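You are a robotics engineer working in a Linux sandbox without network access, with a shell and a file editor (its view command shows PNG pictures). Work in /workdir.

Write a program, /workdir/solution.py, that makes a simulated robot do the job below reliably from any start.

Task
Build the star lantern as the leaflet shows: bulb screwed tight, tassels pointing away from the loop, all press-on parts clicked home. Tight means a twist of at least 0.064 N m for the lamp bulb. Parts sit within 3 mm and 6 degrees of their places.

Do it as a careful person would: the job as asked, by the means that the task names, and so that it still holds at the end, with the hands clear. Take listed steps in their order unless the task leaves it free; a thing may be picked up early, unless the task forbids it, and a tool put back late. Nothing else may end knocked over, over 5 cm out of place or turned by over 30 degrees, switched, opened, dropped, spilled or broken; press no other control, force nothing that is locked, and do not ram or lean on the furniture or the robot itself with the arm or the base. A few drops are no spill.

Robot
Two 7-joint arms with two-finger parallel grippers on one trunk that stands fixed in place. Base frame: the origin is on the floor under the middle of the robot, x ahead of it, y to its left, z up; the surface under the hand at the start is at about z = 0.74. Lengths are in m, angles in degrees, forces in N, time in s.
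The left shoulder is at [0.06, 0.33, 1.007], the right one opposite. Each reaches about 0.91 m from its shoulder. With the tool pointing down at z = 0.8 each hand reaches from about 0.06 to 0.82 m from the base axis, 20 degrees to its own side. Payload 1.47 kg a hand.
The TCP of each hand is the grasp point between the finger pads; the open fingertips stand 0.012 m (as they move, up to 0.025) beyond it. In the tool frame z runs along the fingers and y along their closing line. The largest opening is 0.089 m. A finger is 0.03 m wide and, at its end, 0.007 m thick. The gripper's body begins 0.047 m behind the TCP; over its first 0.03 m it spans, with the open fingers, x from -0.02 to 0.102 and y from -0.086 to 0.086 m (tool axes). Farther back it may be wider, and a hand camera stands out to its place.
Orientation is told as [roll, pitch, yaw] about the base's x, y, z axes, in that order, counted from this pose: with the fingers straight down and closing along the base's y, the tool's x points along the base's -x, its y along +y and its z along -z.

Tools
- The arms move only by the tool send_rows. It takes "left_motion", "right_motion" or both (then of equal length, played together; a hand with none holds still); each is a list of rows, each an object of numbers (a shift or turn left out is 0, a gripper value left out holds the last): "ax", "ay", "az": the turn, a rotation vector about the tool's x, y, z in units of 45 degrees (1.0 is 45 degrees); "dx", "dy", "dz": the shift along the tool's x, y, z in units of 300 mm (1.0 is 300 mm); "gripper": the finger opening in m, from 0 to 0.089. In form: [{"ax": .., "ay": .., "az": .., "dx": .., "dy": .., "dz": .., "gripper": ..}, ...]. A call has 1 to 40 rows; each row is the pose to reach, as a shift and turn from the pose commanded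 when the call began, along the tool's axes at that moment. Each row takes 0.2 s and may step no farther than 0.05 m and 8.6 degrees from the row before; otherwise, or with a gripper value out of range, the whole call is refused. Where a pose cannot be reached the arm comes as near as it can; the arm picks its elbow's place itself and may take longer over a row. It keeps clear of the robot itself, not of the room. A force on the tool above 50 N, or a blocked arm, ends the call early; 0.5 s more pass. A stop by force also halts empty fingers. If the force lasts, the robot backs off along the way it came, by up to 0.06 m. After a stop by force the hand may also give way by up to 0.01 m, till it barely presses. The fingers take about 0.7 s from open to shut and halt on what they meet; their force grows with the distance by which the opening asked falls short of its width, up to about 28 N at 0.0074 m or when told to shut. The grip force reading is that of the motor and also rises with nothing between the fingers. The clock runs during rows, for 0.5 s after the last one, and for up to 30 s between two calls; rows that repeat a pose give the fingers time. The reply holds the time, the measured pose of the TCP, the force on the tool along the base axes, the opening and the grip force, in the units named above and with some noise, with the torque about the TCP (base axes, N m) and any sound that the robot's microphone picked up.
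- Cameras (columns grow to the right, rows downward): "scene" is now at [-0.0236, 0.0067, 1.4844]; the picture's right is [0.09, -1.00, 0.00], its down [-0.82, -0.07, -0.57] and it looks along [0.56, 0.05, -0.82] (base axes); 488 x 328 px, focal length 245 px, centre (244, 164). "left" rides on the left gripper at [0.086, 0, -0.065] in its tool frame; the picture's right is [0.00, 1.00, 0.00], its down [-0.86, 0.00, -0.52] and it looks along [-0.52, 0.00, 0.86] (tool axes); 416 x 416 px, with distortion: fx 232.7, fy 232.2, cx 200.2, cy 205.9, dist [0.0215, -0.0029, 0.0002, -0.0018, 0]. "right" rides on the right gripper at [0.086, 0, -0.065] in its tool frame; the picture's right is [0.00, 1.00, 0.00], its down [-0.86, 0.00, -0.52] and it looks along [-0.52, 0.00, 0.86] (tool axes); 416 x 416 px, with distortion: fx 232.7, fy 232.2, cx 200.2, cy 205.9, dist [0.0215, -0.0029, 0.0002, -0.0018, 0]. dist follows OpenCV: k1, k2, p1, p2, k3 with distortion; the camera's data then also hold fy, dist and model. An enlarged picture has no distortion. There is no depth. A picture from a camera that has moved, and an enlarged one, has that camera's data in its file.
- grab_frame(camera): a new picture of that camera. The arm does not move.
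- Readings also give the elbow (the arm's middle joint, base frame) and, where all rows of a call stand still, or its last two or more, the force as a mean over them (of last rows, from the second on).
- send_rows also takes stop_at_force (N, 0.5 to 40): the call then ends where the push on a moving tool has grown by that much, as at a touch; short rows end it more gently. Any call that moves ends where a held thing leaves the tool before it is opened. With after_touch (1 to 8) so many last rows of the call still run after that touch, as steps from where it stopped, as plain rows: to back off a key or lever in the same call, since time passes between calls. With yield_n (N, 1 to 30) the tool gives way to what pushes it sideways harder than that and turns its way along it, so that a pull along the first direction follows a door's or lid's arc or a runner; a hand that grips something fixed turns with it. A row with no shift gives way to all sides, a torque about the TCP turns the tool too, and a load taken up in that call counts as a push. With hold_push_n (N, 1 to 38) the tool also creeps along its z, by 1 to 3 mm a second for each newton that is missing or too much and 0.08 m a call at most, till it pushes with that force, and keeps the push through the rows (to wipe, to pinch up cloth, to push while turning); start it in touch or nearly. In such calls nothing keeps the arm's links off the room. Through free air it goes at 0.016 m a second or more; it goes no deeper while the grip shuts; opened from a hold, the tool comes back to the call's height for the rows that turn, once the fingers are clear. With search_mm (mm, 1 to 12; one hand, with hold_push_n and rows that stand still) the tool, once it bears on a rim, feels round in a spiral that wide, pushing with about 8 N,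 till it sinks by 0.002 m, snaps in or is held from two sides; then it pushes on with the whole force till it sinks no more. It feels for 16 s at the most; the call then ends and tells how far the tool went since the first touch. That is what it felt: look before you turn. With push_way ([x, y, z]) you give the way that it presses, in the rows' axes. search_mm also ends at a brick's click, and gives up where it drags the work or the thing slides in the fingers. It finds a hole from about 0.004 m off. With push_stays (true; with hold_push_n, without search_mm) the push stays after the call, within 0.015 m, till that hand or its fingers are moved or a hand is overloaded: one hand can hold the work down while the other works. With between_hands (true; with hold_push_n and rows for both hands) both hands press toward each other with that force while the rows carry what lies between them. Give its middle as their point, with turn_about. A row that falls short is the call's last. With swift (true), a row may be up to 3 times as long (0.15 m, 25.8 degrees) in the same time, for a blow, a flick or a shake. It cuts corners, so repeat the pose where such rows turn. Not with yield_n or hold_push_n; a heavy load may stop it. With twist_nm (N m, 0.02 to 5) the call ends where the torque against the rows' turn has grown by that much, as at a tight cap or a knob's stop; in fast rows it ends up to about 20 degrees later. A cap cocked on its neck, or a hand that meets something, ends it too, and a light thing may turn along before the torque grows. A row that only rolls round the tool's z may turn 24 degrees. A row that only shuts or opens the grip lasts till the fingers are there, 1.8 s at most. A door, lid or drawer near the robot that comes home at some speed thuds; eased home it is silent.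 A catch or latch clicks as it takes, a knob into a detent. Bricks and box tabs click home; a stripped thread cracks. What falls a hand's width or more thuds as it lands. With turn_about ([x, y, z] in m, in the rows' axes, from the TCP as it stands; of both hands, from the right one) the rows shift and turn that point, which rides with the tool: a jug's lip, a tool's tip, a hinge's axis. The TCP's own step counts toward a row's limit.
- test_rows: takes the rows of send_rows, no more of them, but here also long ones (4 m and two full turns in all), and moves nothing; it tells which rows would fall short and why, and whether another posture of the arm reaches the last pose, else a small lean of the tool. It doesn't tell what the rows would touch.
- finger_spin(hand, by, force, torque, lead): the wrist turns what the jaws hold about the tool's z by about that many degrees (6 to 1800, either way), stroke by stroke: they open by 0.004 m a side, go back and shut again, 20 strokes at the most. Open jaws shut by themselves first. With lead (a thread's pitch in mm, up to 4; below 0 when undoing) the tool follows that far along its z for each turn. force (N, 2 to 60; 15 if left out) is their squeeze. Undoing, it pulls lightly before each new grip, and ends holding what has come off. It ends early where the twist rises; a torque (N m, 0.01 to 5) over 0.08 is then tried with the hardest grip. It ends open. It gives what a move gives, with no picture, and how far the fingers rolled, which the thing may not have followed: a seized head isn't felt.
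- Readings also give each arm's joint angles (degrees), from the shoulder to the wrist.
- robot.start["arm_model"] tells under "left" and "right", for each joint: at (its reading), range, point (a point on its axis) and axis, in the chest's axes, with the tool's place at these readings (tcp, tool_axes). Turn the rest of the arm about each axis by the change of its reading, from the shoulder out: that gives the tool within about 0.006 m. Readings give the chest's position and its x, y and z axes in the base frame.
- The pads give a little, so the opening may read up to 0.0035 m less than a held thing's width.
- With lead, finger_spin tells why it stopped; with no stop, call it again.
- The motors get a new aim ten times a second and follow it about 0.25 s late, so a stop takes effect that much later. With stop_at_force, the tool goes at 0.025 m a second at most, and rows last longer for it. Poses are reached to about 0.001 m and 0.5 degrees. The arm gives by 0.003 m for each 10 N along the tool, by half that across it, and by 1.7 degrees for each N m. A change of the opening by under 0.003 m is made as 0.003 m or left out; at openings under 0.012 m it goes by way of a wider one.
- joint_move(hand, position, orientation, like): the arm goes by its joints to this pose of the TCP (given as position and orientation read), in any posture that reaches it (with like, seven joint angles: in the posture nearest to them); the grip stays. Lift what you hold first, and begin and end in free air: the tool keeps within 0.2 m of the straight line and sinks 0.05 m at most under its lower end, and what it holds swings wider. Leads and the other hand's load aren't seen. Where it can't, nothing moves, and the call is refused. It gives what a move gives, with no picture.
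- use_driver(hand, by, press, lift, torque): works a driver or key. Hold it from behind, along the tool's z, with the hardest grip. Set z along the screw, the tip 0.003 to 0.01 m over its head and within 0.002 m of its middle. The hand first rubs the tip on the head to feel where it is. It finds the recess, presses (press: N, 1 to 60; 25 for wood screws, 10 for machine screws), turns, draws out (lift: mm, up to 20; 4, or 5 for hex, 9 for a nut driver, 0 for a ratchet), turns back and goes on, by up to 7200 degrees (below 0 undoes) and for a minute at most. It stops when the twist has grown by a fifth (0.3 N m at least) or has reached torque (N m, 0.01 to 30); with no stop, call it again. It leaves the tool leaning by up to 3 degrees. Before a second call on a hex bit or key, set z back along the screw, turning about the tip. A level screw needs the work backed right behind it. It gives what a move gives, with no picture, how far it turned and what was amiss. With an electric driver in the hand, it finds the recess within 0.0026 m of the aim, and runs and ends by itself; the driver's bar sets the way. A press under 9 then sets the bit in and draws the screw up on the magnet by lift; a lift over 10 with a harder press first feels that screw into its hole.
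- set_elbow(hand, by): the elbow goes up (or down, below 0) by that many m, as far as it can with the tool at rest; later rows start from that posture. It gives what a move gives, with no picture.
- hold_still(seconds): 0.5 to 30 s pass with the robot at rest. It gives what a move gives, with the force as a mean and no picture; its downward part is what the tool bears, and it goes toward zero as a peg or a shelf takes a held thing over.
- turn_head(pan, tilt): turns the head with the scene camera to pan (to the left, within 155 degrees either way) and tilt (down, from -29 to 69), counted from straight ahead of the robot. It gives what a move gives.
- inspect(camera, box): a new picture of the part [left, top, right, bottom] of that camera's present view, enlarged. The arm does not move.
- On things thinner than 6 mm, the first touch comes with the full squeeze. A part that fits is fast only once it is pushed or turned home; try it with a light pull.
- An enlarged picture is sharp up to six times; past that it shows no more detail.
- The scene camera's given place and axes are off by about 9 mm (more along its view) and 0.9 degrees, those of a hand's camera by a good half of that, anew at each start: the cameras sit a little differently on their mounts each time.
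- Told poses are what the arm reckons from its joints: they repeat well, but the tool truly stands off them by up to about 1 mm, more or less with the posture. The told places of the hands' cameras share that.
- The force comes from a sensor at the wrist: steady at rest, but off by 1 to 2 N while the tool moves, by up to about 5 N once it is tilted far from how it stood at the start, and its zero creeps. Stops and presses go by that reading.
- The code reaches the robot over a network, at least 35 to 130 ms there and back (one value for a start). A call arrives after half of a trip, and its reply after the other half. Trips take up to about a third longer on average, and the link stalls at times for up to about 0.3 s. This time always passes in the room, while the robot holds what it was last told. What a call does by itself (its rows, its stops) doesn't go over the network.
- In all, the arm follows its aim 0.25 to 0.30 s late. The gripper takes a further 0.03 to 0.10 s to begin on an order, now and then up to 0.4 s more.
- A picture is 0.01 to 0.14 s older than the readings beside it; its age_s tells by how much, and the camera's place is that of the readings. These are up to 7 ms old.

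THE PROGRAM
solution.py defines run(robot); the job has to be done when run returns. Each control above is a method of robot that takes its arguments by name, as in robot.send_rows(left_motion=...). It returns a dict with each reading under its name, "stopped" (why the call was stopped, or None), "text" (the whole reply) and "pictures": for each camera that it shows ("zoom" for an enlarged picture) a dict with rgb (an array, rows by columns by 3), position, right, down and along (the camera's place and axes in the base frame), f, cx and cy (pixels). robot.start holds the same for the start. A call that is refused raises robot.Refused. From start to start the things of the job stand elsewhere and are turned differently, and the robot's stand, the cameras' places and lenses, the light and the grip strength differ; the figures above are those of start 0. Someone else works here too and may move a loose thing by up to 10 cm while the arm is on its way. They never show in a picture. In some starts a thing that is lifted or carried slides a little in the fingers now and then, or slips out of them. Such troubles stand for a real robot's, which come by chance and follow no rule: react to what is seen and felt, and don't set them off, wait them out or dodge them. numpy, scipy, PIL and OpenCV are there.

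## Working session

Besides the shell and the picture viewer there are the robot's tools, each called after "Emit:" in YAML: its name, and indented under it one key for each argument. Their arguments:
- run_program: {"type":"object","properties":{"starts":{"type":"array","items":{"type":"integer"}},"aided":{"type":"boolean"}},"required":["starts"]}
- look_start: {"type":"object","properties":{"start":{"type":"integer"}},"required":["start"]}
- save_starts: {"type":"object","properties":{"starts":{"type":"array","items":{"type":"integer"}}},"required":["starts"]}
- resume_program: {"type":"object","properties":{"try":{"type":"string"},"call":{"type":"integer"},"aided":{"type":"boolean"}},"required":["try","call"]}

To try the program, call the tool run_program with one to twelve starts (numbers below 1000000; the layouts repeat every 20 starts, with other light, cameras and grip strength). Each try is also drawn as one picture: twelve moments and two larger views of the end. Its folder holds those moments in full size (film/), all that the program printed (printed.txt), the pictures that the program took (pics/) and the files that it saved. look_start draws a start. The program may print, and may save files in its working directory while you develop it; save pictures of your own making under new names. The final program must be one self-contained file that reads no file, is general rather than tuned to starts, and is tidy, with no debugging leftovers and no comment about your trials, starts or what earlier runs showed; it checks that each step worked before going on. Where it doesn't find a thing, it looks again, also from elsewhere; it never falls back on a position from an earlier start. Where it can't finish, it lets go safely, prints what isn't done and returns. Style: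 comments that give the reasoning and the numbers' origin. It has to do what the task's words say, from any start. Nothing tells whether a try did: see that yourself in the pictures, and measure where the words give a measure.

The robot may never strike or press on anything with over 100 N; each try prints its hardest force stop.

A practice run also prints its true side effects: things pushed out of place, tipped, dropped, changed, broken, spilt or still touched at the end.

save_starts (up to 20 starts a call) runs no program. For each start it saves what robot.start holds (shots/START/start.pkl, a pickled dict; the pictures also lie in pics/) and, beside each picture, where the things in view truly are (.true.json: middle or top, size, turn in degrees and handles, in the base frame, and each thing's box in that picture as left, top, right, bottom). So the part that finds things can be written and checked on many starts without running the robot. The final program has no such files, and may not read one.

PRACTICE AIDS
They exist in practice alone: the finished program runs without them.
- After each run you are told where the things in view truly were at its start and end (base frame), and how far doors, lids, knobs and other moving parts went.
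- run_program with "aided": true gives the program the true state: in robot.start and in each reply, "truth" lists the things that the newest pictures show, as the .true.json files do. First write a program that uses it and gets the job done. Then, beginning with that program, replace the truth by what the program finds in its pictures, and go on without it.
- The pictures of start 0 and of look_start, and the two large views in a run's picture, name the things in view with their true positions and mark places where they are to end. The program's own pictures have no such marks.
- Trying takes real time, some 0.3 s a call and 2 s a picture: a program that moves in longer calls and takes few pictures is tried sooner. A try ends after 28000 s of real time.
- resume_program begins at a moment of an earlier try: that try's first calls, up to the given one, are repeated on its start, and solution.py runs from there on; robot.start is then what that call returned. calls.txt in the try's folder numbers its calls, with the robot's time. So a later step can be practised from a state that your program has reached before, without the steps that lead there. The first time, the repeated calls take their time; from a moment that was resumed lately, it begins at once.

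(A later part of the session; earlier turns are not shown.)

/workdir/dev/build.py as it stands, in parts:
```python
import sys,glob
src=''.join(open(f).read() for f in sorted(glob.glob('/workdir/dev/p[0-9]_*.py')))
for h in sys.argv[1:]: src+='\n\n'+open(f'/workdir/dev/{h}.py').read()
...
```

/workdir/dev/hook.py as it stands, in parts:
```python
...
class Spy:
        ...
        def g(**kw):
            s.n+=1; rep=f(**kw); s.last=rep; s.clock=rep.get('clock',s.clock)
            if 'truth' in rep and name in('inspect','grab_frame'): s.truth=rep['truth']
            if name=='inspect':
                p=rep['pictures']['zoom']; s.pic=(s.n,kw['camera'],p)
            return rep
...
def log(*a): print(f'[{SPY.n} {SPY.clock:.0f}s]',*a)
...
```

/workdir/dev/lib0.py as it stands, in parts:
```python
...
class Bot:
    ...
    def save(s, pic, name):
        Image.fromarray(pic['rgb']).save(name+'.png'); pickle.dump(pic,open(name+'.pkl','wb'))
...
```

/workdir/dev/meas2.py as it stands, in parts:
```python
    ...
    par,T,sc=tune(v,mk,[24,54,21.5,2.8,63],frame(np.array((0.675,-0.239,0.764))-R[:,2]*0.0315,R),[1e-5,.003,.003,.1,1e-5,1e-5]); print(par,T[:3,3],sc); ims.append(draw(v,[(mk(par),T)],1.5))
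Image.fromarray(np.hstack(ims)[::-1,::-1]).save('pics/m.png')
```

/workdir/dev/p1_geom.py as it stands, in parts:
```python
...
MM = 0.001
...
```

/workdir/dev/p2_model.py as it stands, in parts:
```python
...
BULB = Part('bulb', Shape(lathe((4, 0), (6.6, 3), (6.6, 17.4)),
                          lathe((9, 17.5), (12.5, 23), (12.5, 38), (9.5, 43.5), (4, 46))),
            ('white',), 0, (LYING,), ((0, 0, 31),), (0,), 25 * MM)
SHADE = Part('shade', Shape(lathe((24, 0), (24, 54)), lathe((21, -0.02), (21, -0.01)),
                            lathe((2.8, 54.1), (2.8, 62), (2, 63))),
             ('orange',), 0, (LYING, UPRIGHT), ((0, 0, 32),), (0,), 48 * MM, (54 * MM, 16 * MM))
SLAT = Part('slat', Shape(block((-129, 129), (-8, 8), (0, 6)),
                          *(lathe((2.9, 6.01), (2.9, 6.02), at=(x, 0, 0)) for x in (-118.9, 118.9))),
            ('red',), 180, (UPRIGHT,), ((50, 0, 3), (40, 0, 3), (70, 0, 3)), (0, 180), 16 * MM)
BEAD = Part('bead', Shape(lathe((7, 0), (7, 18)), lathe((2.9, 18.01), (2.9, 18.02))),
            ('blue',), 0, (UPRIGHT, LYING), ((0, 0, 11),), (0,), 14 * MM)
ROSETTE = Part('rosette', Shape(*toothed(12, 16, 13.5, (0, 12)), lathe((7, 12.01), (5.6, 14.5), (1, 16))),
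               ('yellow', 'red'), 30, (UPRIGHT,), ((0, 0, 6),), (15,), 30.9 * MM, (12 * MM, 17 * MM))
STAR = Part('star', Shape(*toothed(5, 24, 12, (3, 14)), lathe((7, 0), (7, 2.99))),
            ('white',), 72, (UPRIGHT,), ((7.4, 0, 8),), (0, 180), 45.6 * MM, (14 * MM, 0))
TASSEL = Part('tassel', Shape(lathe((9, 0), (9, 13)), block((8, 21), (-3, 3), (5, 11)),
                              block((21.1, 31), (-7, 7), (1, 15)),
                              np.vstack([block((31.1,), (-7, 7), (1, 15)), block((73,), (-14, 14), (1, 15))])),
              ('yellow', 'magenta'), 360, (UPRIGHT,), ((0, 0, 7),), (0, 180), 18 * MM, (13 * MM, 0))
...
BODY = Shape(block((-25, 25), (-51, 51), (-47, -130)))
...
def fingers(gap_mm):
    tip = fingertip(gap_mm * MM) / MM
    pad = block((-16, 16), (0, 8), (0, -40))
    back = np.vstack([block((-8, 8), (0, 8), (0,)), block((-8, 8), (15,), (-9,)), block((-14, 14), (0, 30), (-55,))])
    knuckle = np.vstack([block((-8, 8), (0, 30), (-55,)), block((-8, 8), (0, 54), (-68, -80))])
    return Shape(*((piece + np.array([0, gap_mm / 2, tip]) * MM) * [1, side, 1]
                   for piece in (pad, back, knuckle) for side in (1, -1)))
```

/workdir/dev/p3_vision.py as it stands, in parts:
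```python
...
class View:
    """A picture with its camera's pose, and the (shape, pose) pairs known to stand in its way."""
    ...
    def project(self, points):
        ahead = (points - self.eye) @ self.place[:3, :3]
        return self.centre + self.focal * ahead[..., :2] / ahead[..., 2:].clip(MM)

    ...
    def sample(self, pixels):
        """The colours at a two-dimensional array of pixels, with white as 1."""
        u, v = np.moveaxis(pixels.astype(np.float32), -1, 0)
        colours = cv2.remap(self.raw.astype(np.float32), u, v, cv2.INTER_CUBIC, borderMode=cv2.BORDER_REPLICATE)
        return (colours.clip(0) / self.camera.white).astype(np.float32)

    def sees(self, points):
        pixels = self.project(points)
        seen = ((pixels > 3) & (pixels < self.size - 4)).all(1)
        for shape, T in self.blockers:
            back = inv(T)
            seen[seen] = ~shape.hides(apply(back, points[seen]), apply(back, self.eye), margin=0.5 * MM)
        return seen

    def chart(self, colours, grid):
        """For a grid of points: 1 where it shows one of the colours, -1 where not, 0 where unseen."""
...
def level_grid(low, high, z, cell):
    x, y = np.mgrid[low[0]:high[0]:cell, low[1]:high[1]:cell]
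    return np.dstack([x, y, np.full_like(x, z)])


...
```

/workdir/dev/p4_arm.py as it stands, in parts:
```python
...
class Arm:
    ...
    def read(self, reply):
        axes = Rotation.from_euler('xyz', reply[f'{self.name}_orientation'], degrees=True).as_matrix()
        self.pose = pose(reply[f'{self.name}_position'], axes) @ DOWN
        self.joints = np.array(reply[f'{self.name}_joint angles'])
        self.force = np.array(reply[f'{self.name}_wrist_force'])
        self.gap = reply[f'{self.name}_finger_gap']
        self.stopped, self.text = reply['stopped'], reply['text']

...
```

Emit:
run_program:
  starts: [0,1,2,3,4,5,6,7,8,9]
  aided: true

```text
start 0: the program ran to its end; ended at 81 s after 60 calls; force stops 0; side effects: none; picture: runs/022_start0/film.png
truly, at the start (base frame, m): lantern back middle [0.529, 0.1, 0.766], turned -90.0 degrees; star slat middle [0.49, 0.31, 0.757], turned 4.0 degrees; star slat middle [0.51, 0.364, 0.757], turned -1.0 degrees; star slat middle [0.487, 0.415, 0.757], turned 0.0 degrees; star slat middle [0.475, 0.458, 0.757], turned -5.0 degrees; star slat middle [0.449, 0.521, 0.757], turned -5.0 degrees; spacer bead middle [0.642, -0.13, 0.749], turned -30.0 degrees; rosette middle [0.338, 0.037, 0.75], turned -17.0 degrees; rosette middle [0.448, -0.099, 0.748], turned -77.0 degrees; rosette middle [0.594, -0.211, 0.748], turned -70.0 degrees; rosette middle [0.446, -0.164, 0.748], turned 123.0 degrees; rosette middle [0.534, -0.336, 0.748], turned 105.0 degrees; lamp bulb middle [0.364, -0.147, 0.752], turned 95.0 degrees; lamp shade middle [0.675, -0.239, 0.764], turned -62.0 degrees; centre star middle [0.462, -0.232, 0.747], turned 11.0 degrees; tassel middle [0.312, -0.089, 0.75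], turned 170.0 degrees
truly, at the end (base frame, m): lantern back middle [0.529, 0.1, 0.766], turned -90.0 degrees; star slat middle [0.49, 0.31, 0.757], turned 4.0 degrees; star slat middle [0.51, 0.364, 0.757], turned -1.0 degrees; star slat middle [0.487, 0.415, 0.757], turned 0.0 degrees; star slat middle [0.475, 0.458, 0.757], turned -5.0 degrees; star slat middle [0.449, 0.521, 0.757], turned -5.0 degrees; spacer bead middle [0.642, -0.13, 0.749], turned -30.0 degrees; rosette middle [0.338, 0.037, 0.75], turned -17.0 degrees; rosette middle [0.448, -0.099, 0.748], turned -77.0 degrees; rosette middle [0.594, -0.211, 0.748], turned -70.0 degrees; rosette middle [0.446, -0.164, 0.748], turned 123.0 degrees; lamp bulb middle [0.364, -0.147, 0.752], turned 95.0 degrees; lamp shade middle [0.675, -0.239, 0.764], turned -62.0 degrees; centre star middle [0.462, -0.232, 0.747], turned 11.0 degrees; tassel middle [0.312, -0.089, 0.75], turned 170.0 degrees; tassel middle [0.335, -0.416, 0.749], turned -123.0 degrees
[8 9s] lantern scene [517.19 104.77 755.79   0.1   -0.09   0.47]
[11 12s] lantern left [522.92  99.54 744.55  -0.7    0.16  -0.59]
[13 14s] lantern left [521.38 100.9  743.35  -0.46  -0.79  -0.27]
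[15 18s] lantern left [516.13 104.49 744.12   0.08  -0.68  -0.62]
[17 21s] lantern left [516.08 102.57 743.19   0.72  -0.16  -0.33]
[19 23s] lantern left [515.35  96.27 744.37   0.44   0.31  -0.56]
[23 33s] lantern right [518.16 104.44 744.51   0.23  -0.48  -0.06]
[25 36s] lantern right [517.59 102.05 743.43   0.42  -0.06   0.19]
[27 39s] lantern right [513.52  99.05 744.58   0.2    0.39  -0.04]
[29 42s] lantern right [515.81  99.67 743.23  -0.39   0.28   0.19]
[31 44s] lantern right [520.37  97.58 744.59  -0.58  -0.08  -0.04]
[31 44s] left [ 0.07 -2.79 -6.64 -0.52  0.64 -0.34] [190.935  185.981  163.2782]
[31 44s] right [-0.09  0.59 -6.81  0.18  0.39  0.3 ] [187.5927 180.2702 153.1952]
[31 44s] lantern [517.37 100.37 750.21   0.     0.    -0.1 ] leaflet [ 0.7362 -0.0592  0.74  ] [0.961  0.4328 1.028 ] [209.761  197.1504 167.6369] 40.97345471382141
[36 48s] {'name': 'lantern back', 'centre': [0.529, 0.1, 0.766], 'size': [0.292, 0.314, 0.048], 'yaw': -90.0, 'tilt': 0, 'foot_top_z': [0.742, 0.789]}
[58 81s] end 69.95483088493347

start 1: the program ran to its end; ended at 83 s after 62 calls; force stops 0; side effects: none; picture: runs/022_start1/film.png
truly, at the start (base frame, m): lantern back middle [0.529, -0.05, 0.766], turned -90.0 degrees; star slat middle [0.451, 0.169, 0.757], turned -9.0 degrees; star slat middle [0.483, 0.221, 0.757], turned 0.0 degrees; star slat middle [0.487, 0.265, 0.757], turned 0.0 degrees; star slat middle [0.479, 0.309, 0.757], turned 0.0 degrees; star slat middle [0.525, 0.374, 0.755], turned -9.0 degrees; spacer bead middle [0.617, -0.377, 0.749], turned 21.0 degrees; rosette middle [0.332, -0.092, 0.75], turned -45.0 degrees; rosette middle [0.496, -0.351, 0.748], turned -74.0 degrees; rosette middle [0.754, -0.41, 0.748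], turned -163.0 degrees; rosette middle [0.685, -0.373, 0.748], turned 86.0 degrees; rosette middle [0.63, -0.464, 0.748], turned 83.0 degrees; lamp bulb middle [0.519, -0.264, 0.752], turned -97.0 degrees; lamp shade middle [0.473, -0.498, 0.764], turned 152.0 degrees; centre star middle [0.629, -0.263, 0.747], turned -79.0 degrees; tassel middle [0.313, -0.306, 0.749], turned 160.0 degrees
truly, at the end (base frame, m): lantern back middle [0.529, -0.05, 0.766], turned -90.0 degrees; star slat middle [0.451, 0.169, 0.757], turned -9.0 degrees; star slat middle [0.483, 0.221, 0.757], turned 0.0 degrees; star slat middle [0.487, 0.265, 0.757], turned 0.0 degrees; star slat middle [0.479, 0.309, 0.757], turned 0.0 degrees; star slat middle [0.525, 0.374, 0.755], turned -9.0 degrees; spacer bead middle [0.617, -0.377, 0.749], turned 21.0 degrees; rosette middle [0.332, -0.092, 0.75], turned -45.0 degrees; rosette middle [0.496, -0.351, 0.748], turned -74.0 degrees; rosette middle [0.754, -0.41, 0.748], turned -163.0 degrees; rosette middle [0.685, -0.373, 0.748], turned 86.0 degrees; rosette middle [0.63, -0.464, 0.748], turned 83.0 degrees; lamp bulb middle [0.519, -0.264, 0.752], turned -97.0 degrees; centre star middle [0.629, -0.263, 0.747], turned -79.0 degrees; tassel middle [0.313, -0.306, 0.749], turned 160.0 degrees
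[8 6s] lantern scene [506.65 -54.49 747.18  -0.06   0.55  -0.68]
[12 12s] lantern left [524.89 -50.98 751.43  -0.19  -0.13  -0.31]
[14 15s] lantern left [522.37 -44.42 748.26   0.01  -0.42  -0.18]
[16 18s] lantern left [515.96 -42.85 751.35   0.26  -0.2   -0.3 ]
[18 22s] lantern left [511.52 -47.82 748.46   0.46   0.04  -0.12]
[20 24s] lantern left [513.33 -54.64 751.38   0.16   0.23  -0.31]
[24 32s] lantern right [517.39 -49.07 755.06  -0.44   0.05   0.17]
[26 34s] lantern right [516.06 -50.12 753.93  -0.29  -0.36   0.11]
[28 37s] lantern right [520.57 -50.91 754.75   0.39  -0.5    0.18]
[30 41s] lantern right [521.93 -51.95 754.29   0.55  -0.29   0.1 ]
[32 44s] lantern right [520.36 -47.44 754.9    0.47   0.47   0.2 ]
[32 44s] left [ 1.66 -5.74 -2.08 -0.02  0.42 -0.2 ] [198.9658 191.5385 162.5906]
[32 44s] right [-1.23 -5.17  4.44 -0.54 -0.2   0.21] [197.1555 189.6597 165.7217]
[32 44s] lantern [519.5  -49.26 749.72   0.     0.    -0.1 ] leaflet [ 0.7416 -0.3025  0.74  ] [0.9504 0.1775 1.028 ] [182.0384 174.2246 149.2536] 41.19902205467224
[37 49s] {'name': 'lantern back', 'centre': [0.529, -0.05, 0.766], 'size': [0.292, 0.314, 0.048], 'yaw': -90.0, 'tilt': 0, 'foot_top_z': [0.742, 0.789]}
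[60 83s] end 72.87593173980713

start 2: the program ran to its end; ended at 76 s after 57 calls; force stops 0; side effects: none; picture: runs/022_start2/film.png
truly, at the start (base frame, m): lantern back middle [0.479, 0.05, 0.766], turned -90.0 degrees; star slat middle [0.46, 0.244, 0.743], turned 1.0 degrees; star slat middle [0.426, 0.317, 0.757], turned 3.0 degrees; star slat middle [0.437, 0.365, 0.757], turned 0.0 degrees; star slat middle [0.428, 0.419, 0.757], turned -1.0 degrees; star slat middle [0.426, 0.468, 0.757], turned 0.0 degrees; spacer bead middle [0.623, -0.167, 0.749], turned -133.0 degrees; rosette middle [0.568, -0.155, 0.748], turned 20.0 degrees; rosette middle [0.272, 0.055, 0.75], turned 168.0 degrees; rosette middle [0.449, -0.21, 0.748], turned 155.0 degrees; rosette middle [0.554, -0.225, 0.748], turned -18.0 degrees; rosette middle [0.411, -0.29, 0.748], turned 27.0 degrees; lamp bulb middle [0.392, -0.181, 0.752], turned -89.0 degrees; lamp shade middle [0.288, -0.409, 0.764], turned -75.0 degrees; centre star middle [0.333, -0.311, 0.747], turned 72.0 degrees; tassel middle [0.292, -0.172, 0.749], turned 126.0 degrees
truly, at the end (base frame, m): lantern back middle [0.479, 0.05, 0.766], turned -90.0 degrees; star slat middle [0.46, 0.244, 0.743], turned 1.0 degrees; star slat middle [0.426, 0.317, 0.757], turned 3.0 degrees; star slat middle [0.437, 0.365, 0.757], turned 0.0 degrees; star slat middle [0.428, 0.419, 0.757], turned -1.0 degrees; star slat middle [0.426, 0.468, 0.757], turned 0.0 degrees; spacer bead middle [0.623, -0.167, 0.749], turned -133.0 degrees; rosette middle [0.568, -0.155, 0.748], turned 20.0 degrees; rosette middle [0.272, 0.055, 0.75], turned 168.0 degrees; rosette middle [0.449, -0.21, 0.748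], turned 155.0 degrees; rosette middle [0.554, -0.225, 0.748], turned -18.0 degrees; rosette middle [0.411, -0.29, 0.748], turned 27.0 degrees; lamp bulb middle [0.392, -0.181, 0.752], turned -89.0 degrees; lamp shade middle [0.288, -0.409, 0.764], turned -75.0 degrees; centre star middle [0.333, -0.311, 0.747], turned 72.0 degrees; tassel middle [0.292, -0.172, 0.749], turned 126.0 degrees
[8 8s] lantern scene [464.35  49.28 739.73  -0.42   0.45  -0.18]
[12 12s] lantern left [467.64  47.83 746.22  -0.22   0.39   0.34]
[14 15s] lantern left [470.06  46.7  747.88  -0.4    0.02   0.26]
[16 18s] lantern left [470.62  50.25 745.95  -0.45  -0.32   0.3 ]
[18 21s] lantern left [470.49  52.81 747.42  -0.13  -0.46   0.28]
[20 23s] lantern left [467.31  51.51 746.54   0.26  -0.25   0.34]
[24 32s] lantern right [466.33  51.36 746.06  -0.14   0.42  -0.25]
[26 34s] lantern right [469.07  47.99 746.03  -0.21   0.12  -0.4 ]
[28 38s] lantern right [469.66  47.33 746.44  -0.44  -0.3   -0.24]
[30 41s] lantern right [471.27  51.26 746.08  -0.13  -0.26  -0.41]
[32 43s] lantern right [471.63  52.04 746.39   0.37  -0.27  -0.23]
[32 43s] left [ 2.3   1.39 -2.18 -0.4  -0.16  0.06] [211.944  203.2115 176.4662]
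[32 43s] right [-1.4   1.   -4.25  0.09 -0.21 -0.54] [192.8841 183.0693 154.8722]
[32 43s] lantern [469.18  50.29 750.26   0.     0.     0.12] leaflet [ 0.6554 -0.1827  0.74  ] [0.8962 0.3093 1.028 ] [212.4706 205.0169 179.8412] 40.44415640830994
[37 48s] {'name': 'lantern back', 'centre': [0.479, 0.05, 0.766], 'size': [0.292, 0.314, 0.048], 'yaw': -90.0, 'tilt': 0, 'foot_top_z': [0.742, 0.789]}
[40 53s] spacer bead out of the right arm's reach
[40 53s] rosette out of the right arm's reach
[55 76s] end 65.48902869224548

start 3: the program ran to its end; ended at 85 s after 63 calls; force stops 0; side effects: none; picture: runs/022_start3/film.png
truly, at the start (base frame, m): lantern back middle [0.479, -0.043, 0.766], turned -167.0 degrees; star slat middle [0.429, 0.177, 0.757], turned 0.0 degrees; star slat middle [0.436, 0.218, 0.757], turned 0.0 degrees; star slat middle [0.437, 0.265, 0.757], turned 0.0 degrees; star slat middle [0.391, 0.301, 0.757], turned 0.0 degrees; star slat middle [0.396, 0.375, 0.755], turned -15.0 degrees; spacer bead middle [0.286, -0.282, 0.749], turned 66.0 degrees; rosette middle [0.29, -0.446, 0.748], turned -170.0 degrees; rosette middle [0.454, -0.314, 0.748], turned -126.0 degrees; rosette middle [0.563, -0.518, 0.748], turned 90.0 degrees; rosette middle [0.506, -0.481, 0.748], turned 169.0 degrees; rosette middle [0.257, -0.127, 0.75], turned -99.0 degrees; lamp bulb middle [0.278, -0.346, 0.752], turned 154.0 degrees; lamp shade middle [0.408, -0.449, 0.764], turned -140.0 degrees; centre star middle [0.352, -0.539, 0.747], turned -62.0 degrees; tassel middle [0.646, -0.37, 0.749], turned 28.0 degrees
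truly, at the end (base frame, m): lantern back middle [0.479, -0.043, 0.766], turned -167.0 degrees; star slat middle [0.429, 0.177, 0.757], turned 0.0 degrees; star slat middle [0.436, 0.218, 0.757], turned 0.0 degrees; star slat middle [0.437, 0.265, 0.757], turned 0.0 degrees; star slat middle [0.391, 0.301, 0.757], turned 0.0 degrees; star slat middle [0.396, 0.375, 0.755], turned -15.0 degrees; rosette middle [0.454, -0.314, 0.748], turned -126.0 degrees; rosette middle [0.563, -0.518, 0.748], turned 90.0 degrees; rosette middle [0.506, -0.481, 0.748], turned 169.0 degrees; rosette middle [0.257, -0.127, 0.75], turned -99.0 degrees; lamp bulb middle [0.278, -0.346, 0.752], turned 154.0 degrees; lamp shade middle [0.408, -0.449, 0.764], turned -140.0 degrees; tassel middle [0.646, -0.37, 0.749], turned 28.0 degrees; tassel middle [0.581, -0.289, 0.749], turned -175.0 degrees; leaflet middle [0.8, -0.039, 0.873], turned -84.0 degrees
[9 8s] lantern scene [491.79 -17.66 739.15   0.39   0.36 -76.39]
[13 14s] lantern left [472.85 -30.69 755.23  -0.28   0.35 -77.1 ]
[15 17s] lantern left [474.48 -31.41 756.44  -0.11  -0.13 -77.2 ]
[17 21s] lantern left [478.16 -35.59 755.19  -0.16  -0.36 -77.14]
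[19 24s] lantern left [478.09 -33.8  756.15   0.17  -0.2  -77.22]
[21 26s] lantern left [479.76 -28.42 755.02   0.37   0.01 -77.11]
[25 35s] lantern right [471.1  -30.73 755.88  -0.48   0.48 -76.48]
[27 37s] lantern right [470.26 -34.2  754.15  -0.64  -0.21 -76.88]
[29 40s] lantern right [477.21 -36.07 755.3   -0.03  -0.67 -76.47]
[31 44s] lantern right [480.92 -34.9  754.21   0.76  -0.53 -76.82]
[33 46s] lantern right [478.98 -27.79 755.84   0.73   0.34 -76.5 ]
[33 46s] left [-1.91 -0.55  6.39 -0.18 -0.12 -0.48] [219.3258 212.8088 183.6807]
[33 46s] right [-1.6  -2.34  3.96  0.37 -0.69 -0.08] [186.8054 185.5426 165.9235]
[33 46s] lantern [475.8  -31.53 750.15   0.     0.   -76.78] leaflet [ 0.6908 -0.2657  0.74  ] [0.9196 0.2143 1.028 ] [184.3094 173.4287 147.8166] 41.39735126495361
[38 51s] {'name': 'lantern back', 'centre': [0.479, -0.043, 0.766], 'size': [0.292, 0.314, 0.048], 'yaw': -167.0, 'tilt': 0, 'foot_top_z': [0.742, 0.789]}
[61 84s] end 72.51780915260315

start 4: the program ran to its end; ended at 79 s after 60 calls; force stops 0; side effects: none; picture: runs/022_start4/film.png
truly, at the start (base frame, m): lantern back middle [0.482, -0.099, 0.766], turned -90.0 degrees; star slat middle [0.395, 0.105, 0.757], turned 6.0 degrees; star slat middle [0.498, 0.162, 0.757], turned 3.0 degrees; star slat middle [0.437, 0.215, 0.757], turned 0.0 degrees; star slat middle [0.429, 0.259, 0.757], turned 0.0 degrees; star slat middle [0.397, 0.319, 0.757], turned 1.0 degrees; spacer bead middle [0.278, -0.19, 0.751], turned 127.0 degrees; rosette middle [0.507, -0.46, 0.748], turned -142.0 degrees; rosette middle [0.529, -0.534, 0.748], turned 98.0 degrees; rosette middle [0.385, -0.495, 0.748], turned 17.0 degrees; rosette middle [0.624, -0.389, 0.748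], turned 49.0 degrees; rosette middle [0.484, -0.365, 0.748], turned 55.0 degrees; lamp bulb middle [0.273, -0.396, 0.752], turned 178.0 degrees; lamp shade middle [0.635, -0.516, 0.764], turned -83.0 degrees; centre star middle [0.277, -0.619, 0.747], turned 109.0 degrees; tassel middle [0.434, -0.582, 0.749], turned 164.0 degrees
truly, at the end (base frame, m): lantern back middle [0.482, -0.099, 0.766], turned -90.0 degrees; star slat middle [0.395, 0.105, 0.757], turned 6.0 degrees; star slat middle [0.498, 0.162, 0.757], turned 3.0 degrees; star slat middle [0.437, 0.215, 0.757], turned 0.0 degrees; star slat middle [0.429, 0.259, 0.757], turned 0.0 degrees; star slat middle [0.397, 0.319, 0.757], turned 1.0 degrees; spacer bead middle [0.278, -0.19, 0.751], turned 127.0 degrees; rosette middle [0.507, -0.46, 0.748], turned -142.0 degrees; rosette middle [0.529, -0.534, 0.748], turned 98.0 degrees; rosette middle [0.385, -0.495, 0.748], turned 17.0 degrees; rosette middle [0.624, -0.389, 0.748], turned 49.0 degrees; rosette middle [0.484, -0.365, 0.748], turned 55.0 degrees; lamp bulb middle [0.273, -0.396, 0.752], turned 178.0 degrees; lamp shade middle [0.635, -0.516, 0.764], turned -83.0 degrees; centre star middle [0.277, -0.619, 0.747], turned 109.0 degrees; tassel middle [0.434, -0.582, 0.749], turned 164.0 degrees
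[9 9s] lantern scene [466.91 -77.53 751.45  -0.04  -0.07   1.73]
[13 14s] lantern left [476.35 -95.37 740.71   0.58   0.25  -0.14]
[15 16s] lantern left [469.27 -97.58 739.14   0.16   0.33  -0.5 ]
[17 20s] lantern left [465.88 -96.06 741.11  -0.33   0.31  -0.24]
[19 24s] lantern left [ 471.26 -101.05  739.37   -0.34   -0.14   -0.47]
[21 26s] lantern left [ 472.   -104.59  740.24    0.04   -0.44   -0.2 ]
[25 35s] lantern right [471.63 -98.99 752.28   0.45   0.05  -0.34]
[27 37s] lantern right [469.39 -97.74 751.83   0.39   0.16  -0.04]
[29 40s] lantern right [ 471.95 -100.2   751.84   -0.01    0.26   -0.34]
[31 44s] lantern right [ 472.61 -100.91  751.35   -0.15    0.06   -0.32]
[33 46s] lantern right [472.43 -99.11 751.71   0.09  -0.24  -0.3 ]
[33 46s] left [ -0.31  -0.58 -10.49  -0.06  -0.38  -0.35] [190.4654 185.4126 163.7302]
[33 46s] right [-1.32 -0.9   2.68  0.27  0.18 -0.36] [212.8002 208.4224 182.7428]
[33 46s] lantern [471.93 -99.13 748.72   0.     0.     0.1 ] leaflet [ 0.7019 -0.4535  0.74  ] [0.9067 0.0265 1.028 ] [180.5732 163.595  137.8724] 40.794381856918335
[37 49s] {'name': 'lantern back', 'centre': [0.482, -0.099, 0.766], 'size': [0.292, 0.314, 0.048], 'yaw': -90.0, 'tilt': 0, 'foot_top_z': [0.742, 0.789]}
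[58 79s] end 67.86248517036438

start 5: the program ran to its end; ended at 90 s after 63 calls; force stops 0; side effects: none; picture: runs/022_start5/film.png
truly, at the start (base frame, m): lantern back middle [0.49, 0.001, 0.766], turned -89.0 degrees; star slat middle [0.432, 0.198, 0.752], turned -3.0 degrees; star slat middle [0.44, 0.254, 0.757], turned 1.0 degrees; star slat middle [0.424, 0.299, 0.757], turned 0.0 degrees; star slat middle [0.433, 0.351, 0.757], turned -6.0 degrees; star slat middle [0.471, 0.454, 0.743], turned 3.0 degrees; spacer bead middle [0.588, -0.19, 0.749], turned -110.0 degrees; rosette middle [0.381, -0.219, 0.748], turned -144.0 degrees; rosette middle [0.583, -0.261, 0.748], turned -167.0 degrees; rosette middle [0.454, -0.203, 0.748], turned 57.0 degrees; rosette middle [0.296, 0.085, 0.75], turned -166.0 degrees; rosette middle [0.454, -0.433, 0.748], turned 4.0 degrees; lamp bulb middle [0.245, -0.122, 0.752], turned 93.0 degrees; lamp shade middle [0.384, -0.316, 0.764], turned 47.0 degrees; centre star middle [0.564, -0.415, 0.747], turned -124.0 degrees; tassel middle [0.28, -0.32, 0.749], turned 83.0 degrees
truly, at the end (base frame, m): lantern back middle [0.49, 0.001, 0.766], turned -89.0 degrees; star slat middle [0.432, 0.198, 0.752], turned -3.0 degrees; star slat middle [0.44, 0.254, 0.757], turned 1.0 degrees; star slat middle [0.424, 0.299, 0.757], turned 0.0 degrees; star slat middle [0.433, 0.351, 0.757], turned -6.0 degrees; star slat middle [0.471, 0.454, 0.743], turned 3.0 degrees; spacer bead middle [0.588, -0.19, 0.749], turned -110.0 degrees; rosette middle [0.381, -0.219, 0.748], turned -144.0 degrees; rosette middle [0.583, -0.261, 0.748], turned -167.0 degrees; rosette middle [0.454, -0.203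, 0.748], turned 57.0 degrees; rosette middle [0.296, 0.085, 0.75], turned -166.0 degrees; lamp bulb middle [0.245, -0.122, 0.752], turned 93.0 degrees; lamp shade middle [0.384, -0.316, 0.764], turned 47.0 degrees; centre star middle [0.564, -0.415, 0.747], turned -124.0 degrees; tassel middle [0.28, -0.32, 0.749], turned 83.0 degrees; tassel middle [0.293, -0.415, 0.749], turned 61.0 degrees
[8 8s] lantern scene [467.28   6.41 748.19   0.     0.42   1.39]
[12 14s] lantern left [478.03  -0.72 753.75   0.43  -0.33   0.81]
[14 16s] lantern left [480.33   1.66 754.27   0.55   0.19   0.72]
[16 20s] lantern left [480.23   1.02 754.08   0.     0.75   0.82]
[18 23s] lantern left [477.2    1.29 754.06  -0.52   0.55   0.65]
[20 25s] lantern left [477.82   2.22 754.42  -0.66  -0.19   0.81]
[25 36s] lantern right [483.52  -1.84 759.75   0.05  -0.81   0.95]
[27 38s] lantern right [478.56   4.77 760.02   0.66  -0.26   1.36]
[29 41s] lantern right [480.46   4.5  759.83   0.57   0.36   0.93]
[31 45s] lantern right [477.22  -2.73 759.92  -0.18   0.59   1.22]
[33 47s] lantern right [476.13  -0.89 759.77  -0.62   0.22   0.95]
[33 47s] left [ 2.31  1.32  4.29  0.57 -0.26 -0.27] [222.509  200.7302 169.3901]
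[33 47s] right [ 0.23 -2.92 10.42  0.01  0.65  0.29] [206.4193 203.442  184.8162]
[33 47s] lantern [479.99   0.63 749.38   0.     0.     1.02] leaflet [ 0.6583 -0.2976  0.74  ] [0.9071 0.1944 1.028 ] [197.73  189.553 164.539] 43.66383075714111
[38 51s] {'name': 'lantern back', 'centre': [0.49, 0.001, 0.766], 'size': [0.292, 0.314, 0.048], 'yaw': -89.0, 'tilt': 0, 'foot_top_z': [0.742, 0.789]}
[61 90s] end 78.36782765388489

start 6: the program ran to its end; ended at 77 s after 58 calls; force stops 0; side effects: none; picture: runs/022_start6/film.png
truly, at the start (base frame, m): lantern back middle [0.529, 0.05, 0.766], turned -90.0 degrees; star slat middle [0.481, 0.25, 0.752], turned -4.0 degrees; star slat middle [0.488, 0.306, 0.757], turned 0.0 degrees; star slat middle [0.487, 0.365, 0.757], turned 0.0 degrees; star slat middle [0.484, 0.411, 0.757], turned -2.0 degrees; star slat middle [0.526, 0.452, 0.757], turned 2.0 degrees; spacer bead middle [0.427, -0.348, 0.749], turned -112.0 degrees; rosette middle [0.669, -0.208, 0.748], turned 28.0 degrees; rosette middle [0.318, 0.051, 0.75], turned 63.0 degrees; rosette middle [0.456, -0.249, 0.748], turned -43.0 degrees; rosette middle [0.509, -0.146, 0.748], turned -17.0 degrees; rosette middle [0.341, -0.081, 0.75], turned 12.0 degrees; lamp bulb middle [0.277, -0.033, 0.752], turned 68.0 degrees; lamp shade middle [0.572, -0.431, 0.764], turned -74.0 degrees; centre star middle [0.364, -0.437, 0.747], turned 151.0 degrees; tassel middle [0.363, -0.234, 0.749], turned -153.0 degrees
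truly, at the end (base frame, m): lantern back middle [0.529, 0.05, 0.766], turned -90.0 degrees; star slat middle [0.481, 0.25, 0.752], turned -4.0 degrees; star slat middle [0.488, 0.306, 0.757], turned 0.0 degrees; star slat middle [0.487, 0.365, 0.757], turned 0.0 degrees; star slat middle [0.484, 0.411, 0.757], turned -2.0 degrees; star slat middle [0.526, 0.452, 0.757], turned 2.0 degrees; spacer bead middle [0.427, -0.348, 0.749], turned -112.0 degrees; rosette middle [0.669, -0.208, 0.748], turned 28.0 degrees; rosette middle [0.318, 0.051, 0.75], turned 63.0 degrees; rosette middle [0.456, -0.249, 0.748], turned -43.0 degrees; rosette middle [0.509, -0.146, 0.748], turned -17.0 degrees; rosette middle [0.341, -0.081, 0.75], turned 12.0 degrees; lamp bulb middle [0.277, -0.033, 0.752], turned 68.0 degrees; lamp shade middle [0.572, -0.431, 0.764], turned -74.0 degrees; centre star middle [0.364, -0.437, 0.747], turned 151.0 degrees; tassel middle [0.363, -0.234, 0.749], turned -153.0 degrees
[8 8s] lantern scene [497.44  69.89 743.23   1.21   0.56  -0.89]
[12 12s] lantern left [511.32  52.36 751.39   0.13   0.2    0.57]
[14 14s] lantern left [512.77  47.5  753.23   0.02   0.36   0.43]
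[16 18s] lantern left [519.19  44.64 751.46   0.08   0.     0.52]
[18 21s] lantern left [522.44  48.85 753.57   0.02  -0.21   0.47]
[20 23s] lantern left [521.86  55.46 750.99   0.3    0.04   0.58]
[24 32s] lantern right [514.49  42.94 748.08  -0.34  -0.19   0.06]
[26 34s] lantern right [522.02  43.2  751.01   0.03  -0.47   0.12]
[28 37s] lantern right [525.03  49.58 747.95   0.48  -0.28   0.06]
[30 41s] lantern right [520.83  55.94 751.26   0.53   0.07   0.1 ]
[32 43s] lantern right [513.53  55.67 747.8    0.19   0.45   0.09]
[32 43s] left [-3.28  2.82  3.44 -0.11 -0.25  0.36] [211.1381 201.6811 176.019 ]
[32 43s] right [-4.72  3.93  1.29 -0.47  0.08  0.06] [202.4409 190.2867 165.3969]
[32 43s] lantern [517.69  49.35 749.94   0.     0.     0.06] leaflet [ 0.7084 -0.2421  0.74  ] [0.9372 0.2379 1.028 ] [193.2747 188.9983 160.4152] 39.17248487472534
[37 49s] {'name': 'lantern back', 'centre': [0.529, 0.05, 0.766], 'size': [0.292, 0.314, 0.048], 'yaw': -90.0, 'tilt': 0, 'foot_top_z': [0.742, 0.789]}
[42 56s] rosette out of the right arm's reach
[56 77s] end 66.2599527835846

start 7: the program ran to its end; ended at 84 s after 61 calls; force stops 0; side effects: none; picture: runs/022_start7/film.png
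truly, at the start (base frame, m): lantern back middle [0.579, 0.05, 0.766], turned -90.0 degrees; star slat middle [0.49, 0.272, 0.757], turned -4.0 degrees; star slat middle [0.533, 0.321, 0.757], turned 0.0 degrees; star slat middle [0.537, 0.365, 0.757], turned 0.0 degrees; star slat middle [0.567, 0.402, 0.757], turned 0.0 degrees; star slat middle [0.614, 0.5, 0.743], turned -22.0 degrees; spacer bead middle [0.587, -0.215, 0.749], turned 45.0 degrees; rosette middle [0.483, -0.17, 0.748], turned 15.0 degrees; rosette middle [0.6, -0.427, 0.748], turned -160.0 degrees; rosette middle [0.44, -0.266, 0.748], turned -161.0 degrees; rosette middle [0.767, -0.196, 0.748], turned 108.0 degrees; rosette middle [0.534, -0.268, 0.748], turned 69.0 degrees; lamp bulb middle [0.639, -0.294, 0.752], turned -37.0 degrees; lamp shade middle [0.781, -0.277, 0.764], turned 177.0 degrees; centre star middle [0.37, -0.202, 0.747], turned 116.0 degrees; tassel middle [0.434, -0.361, 0.749], turned -174.0 degrees
truly, at the end (base frame, m): lantern back middle [0.579, 0.05, 0.766], turned -90.0 degrees; star slat middle [0.49, 0.272, 0.757], turned -4.0 degrees; star slat middle [0.533, 0.321, 0.757], turned 0.0 degrees; star slat middle [0.537, 0.365, 0.757], turned 0.0 degrees; star slat middle [0.567, 0.402, 0.757], turned 0.0 degrees; star slat middle [0.614, 0.5, 0.743], turned -22.0 degrees; spacer bead middle [0.587, -0.215, 0.749], turned 45.0 degrees; rosette middle [0.483, -0.17, 0.748], turned 15.0 degrees; rosette middle [0.6, -0.427, 0.748], turned -160.0 degrees; rosette middle [0.44, -0.266, 0.748], turned -161.0 degrees; rosette middle [0.534, -0.268, 0.748], turned 69.0 degrees; lamp bulb middle [0.639, -0.294, 0.752], turned -37.0 degrees; lamp shade middle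 [0.781, -0.277, 0.764], turned 177.0 degrees; centre star middle [0.37, -0.202, 0.747], turned 116.0 degrees; tassel middle [0.434, -0.361, 0.749], turned -174.0 degrees; tassel middle [0.447, -0.489, 0.749], turned -85.0 degrees
[8 8s] lantern scene [568.22  45.1  746.59  -0.34   0.09  -0.32]
[12 13s] lantern left [566.92  46.71 746.28  -0.11   0.3   -0.12]
[14 16s] lantern left [571.12  46.38 747.98  -0.3   -0.08  -0.13]
[16 20s] lantern left [572.03  51.78 746.02  -0.16  -0.26  -0.09]
[18 23s] lantern left [570.45  55.36 748.03   0.26  -0.27  -0.11]
[20 25s] lantern left [565.02  53.42 746.14   0.36  -0.07  -0.1 ]
[25 37s] lantern right [571.44  58.96 743.12  -0.1   -0.34  -0.83]
[27 39s] lantern right [567.32  56.3  740.22   0.6   -0.45  -0.63]
[29 42s] lantern right [559.21  50.04 743.1    0.36   0.02  -0.84]
[31 46s] lantern right [564.06  47.31 740.3    0.05   0.56  -0.59]
[33 48s] lantern right [573.25  43.95 743.08  -0.14   0.21  -0.81]
[33 48s] left [ 2.58  2.94 -1.79 -0.33  0.08 -0.24] [202.155  193.7125 169.7759]
[33 48s] right [  1.41  -3.58 -10.    -0.16   0.64  -0.53] [194.4567 188.4697 167.37  ]
[33 48s] lantern [568.08  50.96 750.2    0.     0.    -0.05] leaflet [ 0.7712 -0.1669  0.74  ] [1.016  0.3131 1.028 ] [200.2116 191.7068 168.7175] 42.48395323753357
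[38 53s] {'name': 'lantern back', 'centre': [0.579, 0.05, 0.766], 'size': [0.292, 0.314, 0.048], 'yaw': -90.0, 'tilt': 0, 'foot_top_z': [0.742, 0.789]}
[51 73s] lamp shade out of the right arm's reach
[59 83s] end 70.56409859657288

start 8: the program ran to its end; ended at 79 s after 60 calls; force stops 0; side effects: none; picture: runs/022_start8/film.png
truly, at the start (base frame, m): lantern back middle [0.529, 0.05, 0.766], turned -90.0 degrees; star slat middle [0.585, 0.261, 0.755], turned -1.0 degrees; star slat middle [0.518, 0.302, 0.757], turned -3.0 degrees; star slat middle [0.487, 0.365, 0.757], turned 0.0 degrees; star slat middle [0.475, 0.408, 0.757], turned 3.0 degrees; star slat middle [0.529, 0.498, 0.743], turned -16.0 degrees; spacer bead middle [0.428, -0.189, 0.749], turned -55.0 degrees; rosette middle [0.327, -0.451, 0.748], turned -19.0 degrees; rosette middle [0.324, -0.051, 0.75], turned 110.0 degrees; rosette middle [0.382, -0.174, 0.748], turned -32.0 degrees; rosette middle [0.512, -0.296, 0.748], turned 125.0 degrees; rosette middle [0.689, -0.201, 0.748], turned 13.0 degrees; lamp bulb middle [0.711, -0.263, 0.752], turned 16.0 degrees; lamp shade middle [0.571, -0.445, 0.764], turned 32.0 degrees; centre star middle [0.493, -0.171, 0.747], turned 170.0 degrees; tassel middle [0.392, -0.338, 0.749], turned 165.0 degrees
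truly, at the end (base frame, m): lantern back middle [0.529, 0.05, 0.766], turned -90.0 degrees; star slat middle [0.585, 0.261, 0.755], turned -1.0 degrees; star slat middle [0.518, 0.302, 0.757], turned -3.0 degrees; star slat middle [0.487, 0.365, 0.757], turned 0.0 degrees; star slat middle [0.475, 0.408, 0.757], turned 3.0 degrees; star slat middle [0.529, 0.498, 0.743], turned -16.0 degrees; spacer bead middle [0.428, -0.189, 0.749], turned -55.0 degrees; rosette middle [0.327, -0.451, 0.748], turned -19.0 degrees; rosette middle [0.324, -0.051, 0.75], turned 110.0 degrees; rosette middle [0.382, -0.174, 0.748], turned -32.0 degrees; rosette middle [0.512, -0.296, 0.748], turned 125.0 degrees; rosette middle [0.689, -0.201, 0.748], turned 13.0 degrees; lamp bulb middle [0.711, -0.263, 0.752], turned 16.0 degrees; centre star middle [0.493, -0.171, 0.747], turned 170.0 degrees; tassel middle [0.392, -0.338, 0.749], turned 165.0 degrees; tassel middle [0.469, -0.39, 0.749], turned -30.0 degrees
[8 8s] lantern scene [527.98  34.41 752.73  -0.71  -0.45  -0.88]
[12 14s] lantern left [518.8   51.62 749.4   -0.19  -0.02   0.22]
[14 17s] lantern left [517.17  50.75 749.04  -0.04  -0.1    0.26]
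[16 20s] lantern left [516.4   49.98 749.22   0.01  -0.11   0.22]
[18 23s] lantern left [517.86  48.75 748.9   -0.04  -0.13   0.22]
[20 25s] lantern left [519.34  48.67 749.61   0.06  -0.02   0.25]
[24 34s] lantern right [517.82  53.86 749.32  -0.33  -0.02   0.37]
[26 36s] lantern right [516.87  51.74 748.94  -0.32  -0.26   0.26]
[28 39s] lantern right [518.09  49.24 749.57   0.04  -0.47   0.36]
[30 42s] lantern right [520.59  49.79 748.41   0.24  -0.42   0.22]
[32 44s] lantern right [521.82  51.81 749.88   0.3    0.02   0.35]
[32 44s] left [-1.05 -1.1  -1.31 -0.08 -0.    0.15] [212.1892 202.1375 173.9778]
[32 44s] right [ 0.55 -3.28 -1.25 -0.27 -0.34  0.17] [198.6944 184.659  156.3832]
[32 44s] lantern [519.23  51.71 749.73   0.     0.     0.05] leaflet [ 0.763  -0.2296  0.74  ] [0.9558 0.2504 1.028 ] [212.2237 197.0872 162.4421] 41.589171171188354
[37 48s] {'name': 'lantern back', 'centre': [0.529, 0.05, 0.766], 'size': [0.292, 0.314, 0.048], 'yaw': -90.0, 'tilt': 0, 'foot_top_z': [0.742, 0.789]}
[48 64s] lamp bulb out of the right arm's reach
[58 79s] end 69.53586173057556

start 9: the program ran to its end; ended at 90 s after 61 calls; force stops 0; side effects: none; picture: runs/022_start9/film.png
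truly, at the start (base frame, m): lantern back middle [0.629, -0.05, 0.766], turned -90.0 degrees; star slat middle [0.626, 0.154, 0.757], turned -3.0 degrees; star slat middle [0.574, 0.203, 0.757], turned 0.0 degrees; star slat middle [0.587, 0.265, 0.757], turned 0.0 degrees; star slat middle [0.591, 0.302, 0.757], turned 0.0 degrees; star slat middle [0.591, 0.397, 0.748], turned -5.0 degrees; spacer bead middle [0.572, -0.266, 0.749], turned -84.0 degrees; rosette middle [0.729, -0.548, 0.748], turned -11.0 degrees; rosette middle [0.628, -0.576, 0.748], turned -85.0 degrees; rosette middle [0.514, -0.263, 0.748], turned 48.0 degrees; rosette middle [0.594, -0.366, 0.748], turned 138.0 degrees; rosette middle [0.789, -0.257, 0.748], turned 57.0 degrees; lamp bulb middle [0.442, -0.102, 0.754], turned 49.0 degrees; lamp shade middle [0.451, -0.358, 0.764], turned 31.0 degrees; centre star middle [0.788, -0.342, 0.747], turned -172.0 degrees; tassel middle [0.418, -0.212, 0.751], turned 132.0 degrees
truly, at the end (base frame, m): lantern back middle [0.629, -0.05, 0.766], turned -90.0 degrees; star slat middle [0.626, 0.154, 0.757], turned -3.0 degrees; star slat middle [0.574, 0.203, 0.757], turned 0.0 degrees; star slat middle [0.587, 0.265, 0.757], turned 0.0 degrees; star slat middle [0.591, 0.302, 0.757], turned 0.0 degrees; star slat middle [0.591, 0.397, 0.748], turned -5.0 degrees; spacer bead middle [0.572, -0.266, 0.749], turned -84.0 degrees; rosette middle [0.628, -0.576, 0.748], turned -85.0 degrees; rosette middle [0.514, -0.263, 0.748], turned 48.0 degrees; rosette middle [0.789, -0.257, 0.748], turned 57.0 degrees; lamp bulb middle [0.442, -0.102, 0.754], turned 49.0 degrees; lamp shade middle [0.451, -0.358, 0.764], turned 31.0 degrees; centre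 star middle [0.788, -0.342, 0.747], turned -172.0 degrees; tassel middle [0.418, -0.212, 0.751], turned 132.0 degrees; tassel middle [0.822, -0.499, 0.749], turned -77.0 degrees
[8 8s] lantern scene [604.43 -49.81 748.71   0.11   0.18  -0.24]
[12 13s] lantern left [617.96 -45.74 738.61  -0.09  -0.46   0.77]
[14 15s] lantern left [614.32 -53.54 738.88   0.42   0.02   0.81]
[16 20s] lantern left [623.96 -50.81 738.81  -0.22   0.18   0.81]
[18 22s] lantern left [621.79 -51.13 737.71  -0.19   0.21   0.77]
[20 27s] lantern left [613.77 -48.53 744.42  -0.72  -0.72   0.07]
[25 38s] lantern right [625.41 -54.76 751.97  -0.49  -0.17  -0.29]
[27 40s] lantern right [624.4  -45.67 753.09   0.02  -0.65  -0.18]
[29 44s] lantern right [617.63 -42.68 751.13   0.46  -0.52  -0.28]
[31 47s] lantern right [610.6  -48.06 753.27   0.6    0.12  -0.17]
[33 49s] lantern right [611.04 -55.32 751.42   0.34   0.44  -0.27]
[33 49s] left [-3.04  5.88 -8.26  0.35 -0.15  0.98] [243.6055 235.3911 214.8317]
[33 49s] right [ 6.42 -0.25  2.81 -0.56  0.27 -0.25] [205.2407 202.7609 181.3149]
[33 49s] lantern [618.07 -50.86 750.29   0.     0.     0.07] leaflet [ 0.8154 -0.1698  0.74  ] [1.0362 0.3102 1.028 ] [216.1344 213.8245 190.3773] 41.87855315208435
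[38 55s] {'name': 'lantern back', 'centre': [0.629, -0.05, 0.766], 'size': [0.292, 0.314, 0.048], 'yaw': -90.0, 'tilt': 0, 'foot_top_z': [0.742, 0.789]}
[53 77s] centre star out of the right arm's reach
[59 90s] end 72.08198094367981
```

```bash
cd /workdir
cat > dev/off.py <<'EOF'
import glob,pickle,time,sys
exec(''.join(open(f).read() for f in sorted(glob.glob('/workdir/dev/p[0-9]_*.py')))); exec(open('/workdir/dev/hook.py').read())
class Cam: pass
def load(f):
    d=pickle.load(open(f,'rb')); c=Cam(); c.name=d['cam']; c.mount=d['mount']; c.white=d['white']; v=View(d['pic'],c)
    if d.get('tool') is not None: v.blockers=[(fingers(round(d['gap']/MM)),d['tool']),(BODY,d['tool'])]
    return v,d
def sheet(ims,cols,name='pics/m.png',w=None):
    if w: ims=[cv2.resize(i,(w,int(i.shape[0]*w/i.shape[1])),interpolation=cv2.INTER_AREA) for i in ims]
    h=max(i.shape[0] for i in ims); w=max(i.shape[1] for i in ims); M=np.zeros((h*((len(ims)+cols-1)//cols),w*cols,3),np.uint8)
    for k,i in enumerate(ims): M[k//cols*h:k//cols*h+i.shape[0],k%cols*w:k%cols*w+i.shape[1]]=i
    Image.fromarray(M).save(name)
def label(im,t): im=im.copy(); cv2.putText(im,t,(4,16),0,0.5,(0,0,0),3); cv2.putText(im,t,(4,16),0,0.5,(255,255,255),1); return im
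NAMES={'star slat':SLAT,'rosette':ROSETTE,'tassel':TASSEL,'centre star':STAR,'lamp shade':SHADE,'lamp bulb':BULB,'spacer bead':BEAD}
PAL={'red':(255,0,0),'orange':(255,140,0),'yellow':(255,255,0),'green':(0,200,0),'blue':(0,80,255),'magenta':(255,0,255),'white':(255,255,255),'brown':(110,60,20)}
EOF
cat > dev/t.py <<'EOF'
exec(open('dev/off.py').read())
ims=[]
for s in (0,1,4,5,9):
    rgb=np.zeros((330,650,3),np.uint8); cl=rgb.copy()
    for k in range(3):
        v,d=load(f'runs/022_start{s}/S{k}.pkl'); g=level_grid((0.2,-0.68),(0.8599,0.6199),0.745,0.002)
        seen=v.sees(g.reshape(-1,3)).reshape(g.shape[:2]); rgb[seen]=(v.sample(v.project(g))*220).clip(0,255)[seen]; cl[seen]=0
        for c in list(PAL)[::-1]: cl[v.chart((c,),g)>0]=PAL[c]
    ims+=[rgb[::-1,::-1],cl[::-1,::-1]]
sheet(ims,2)
EOF
python dev/t.py
```

```text
(no output)
```

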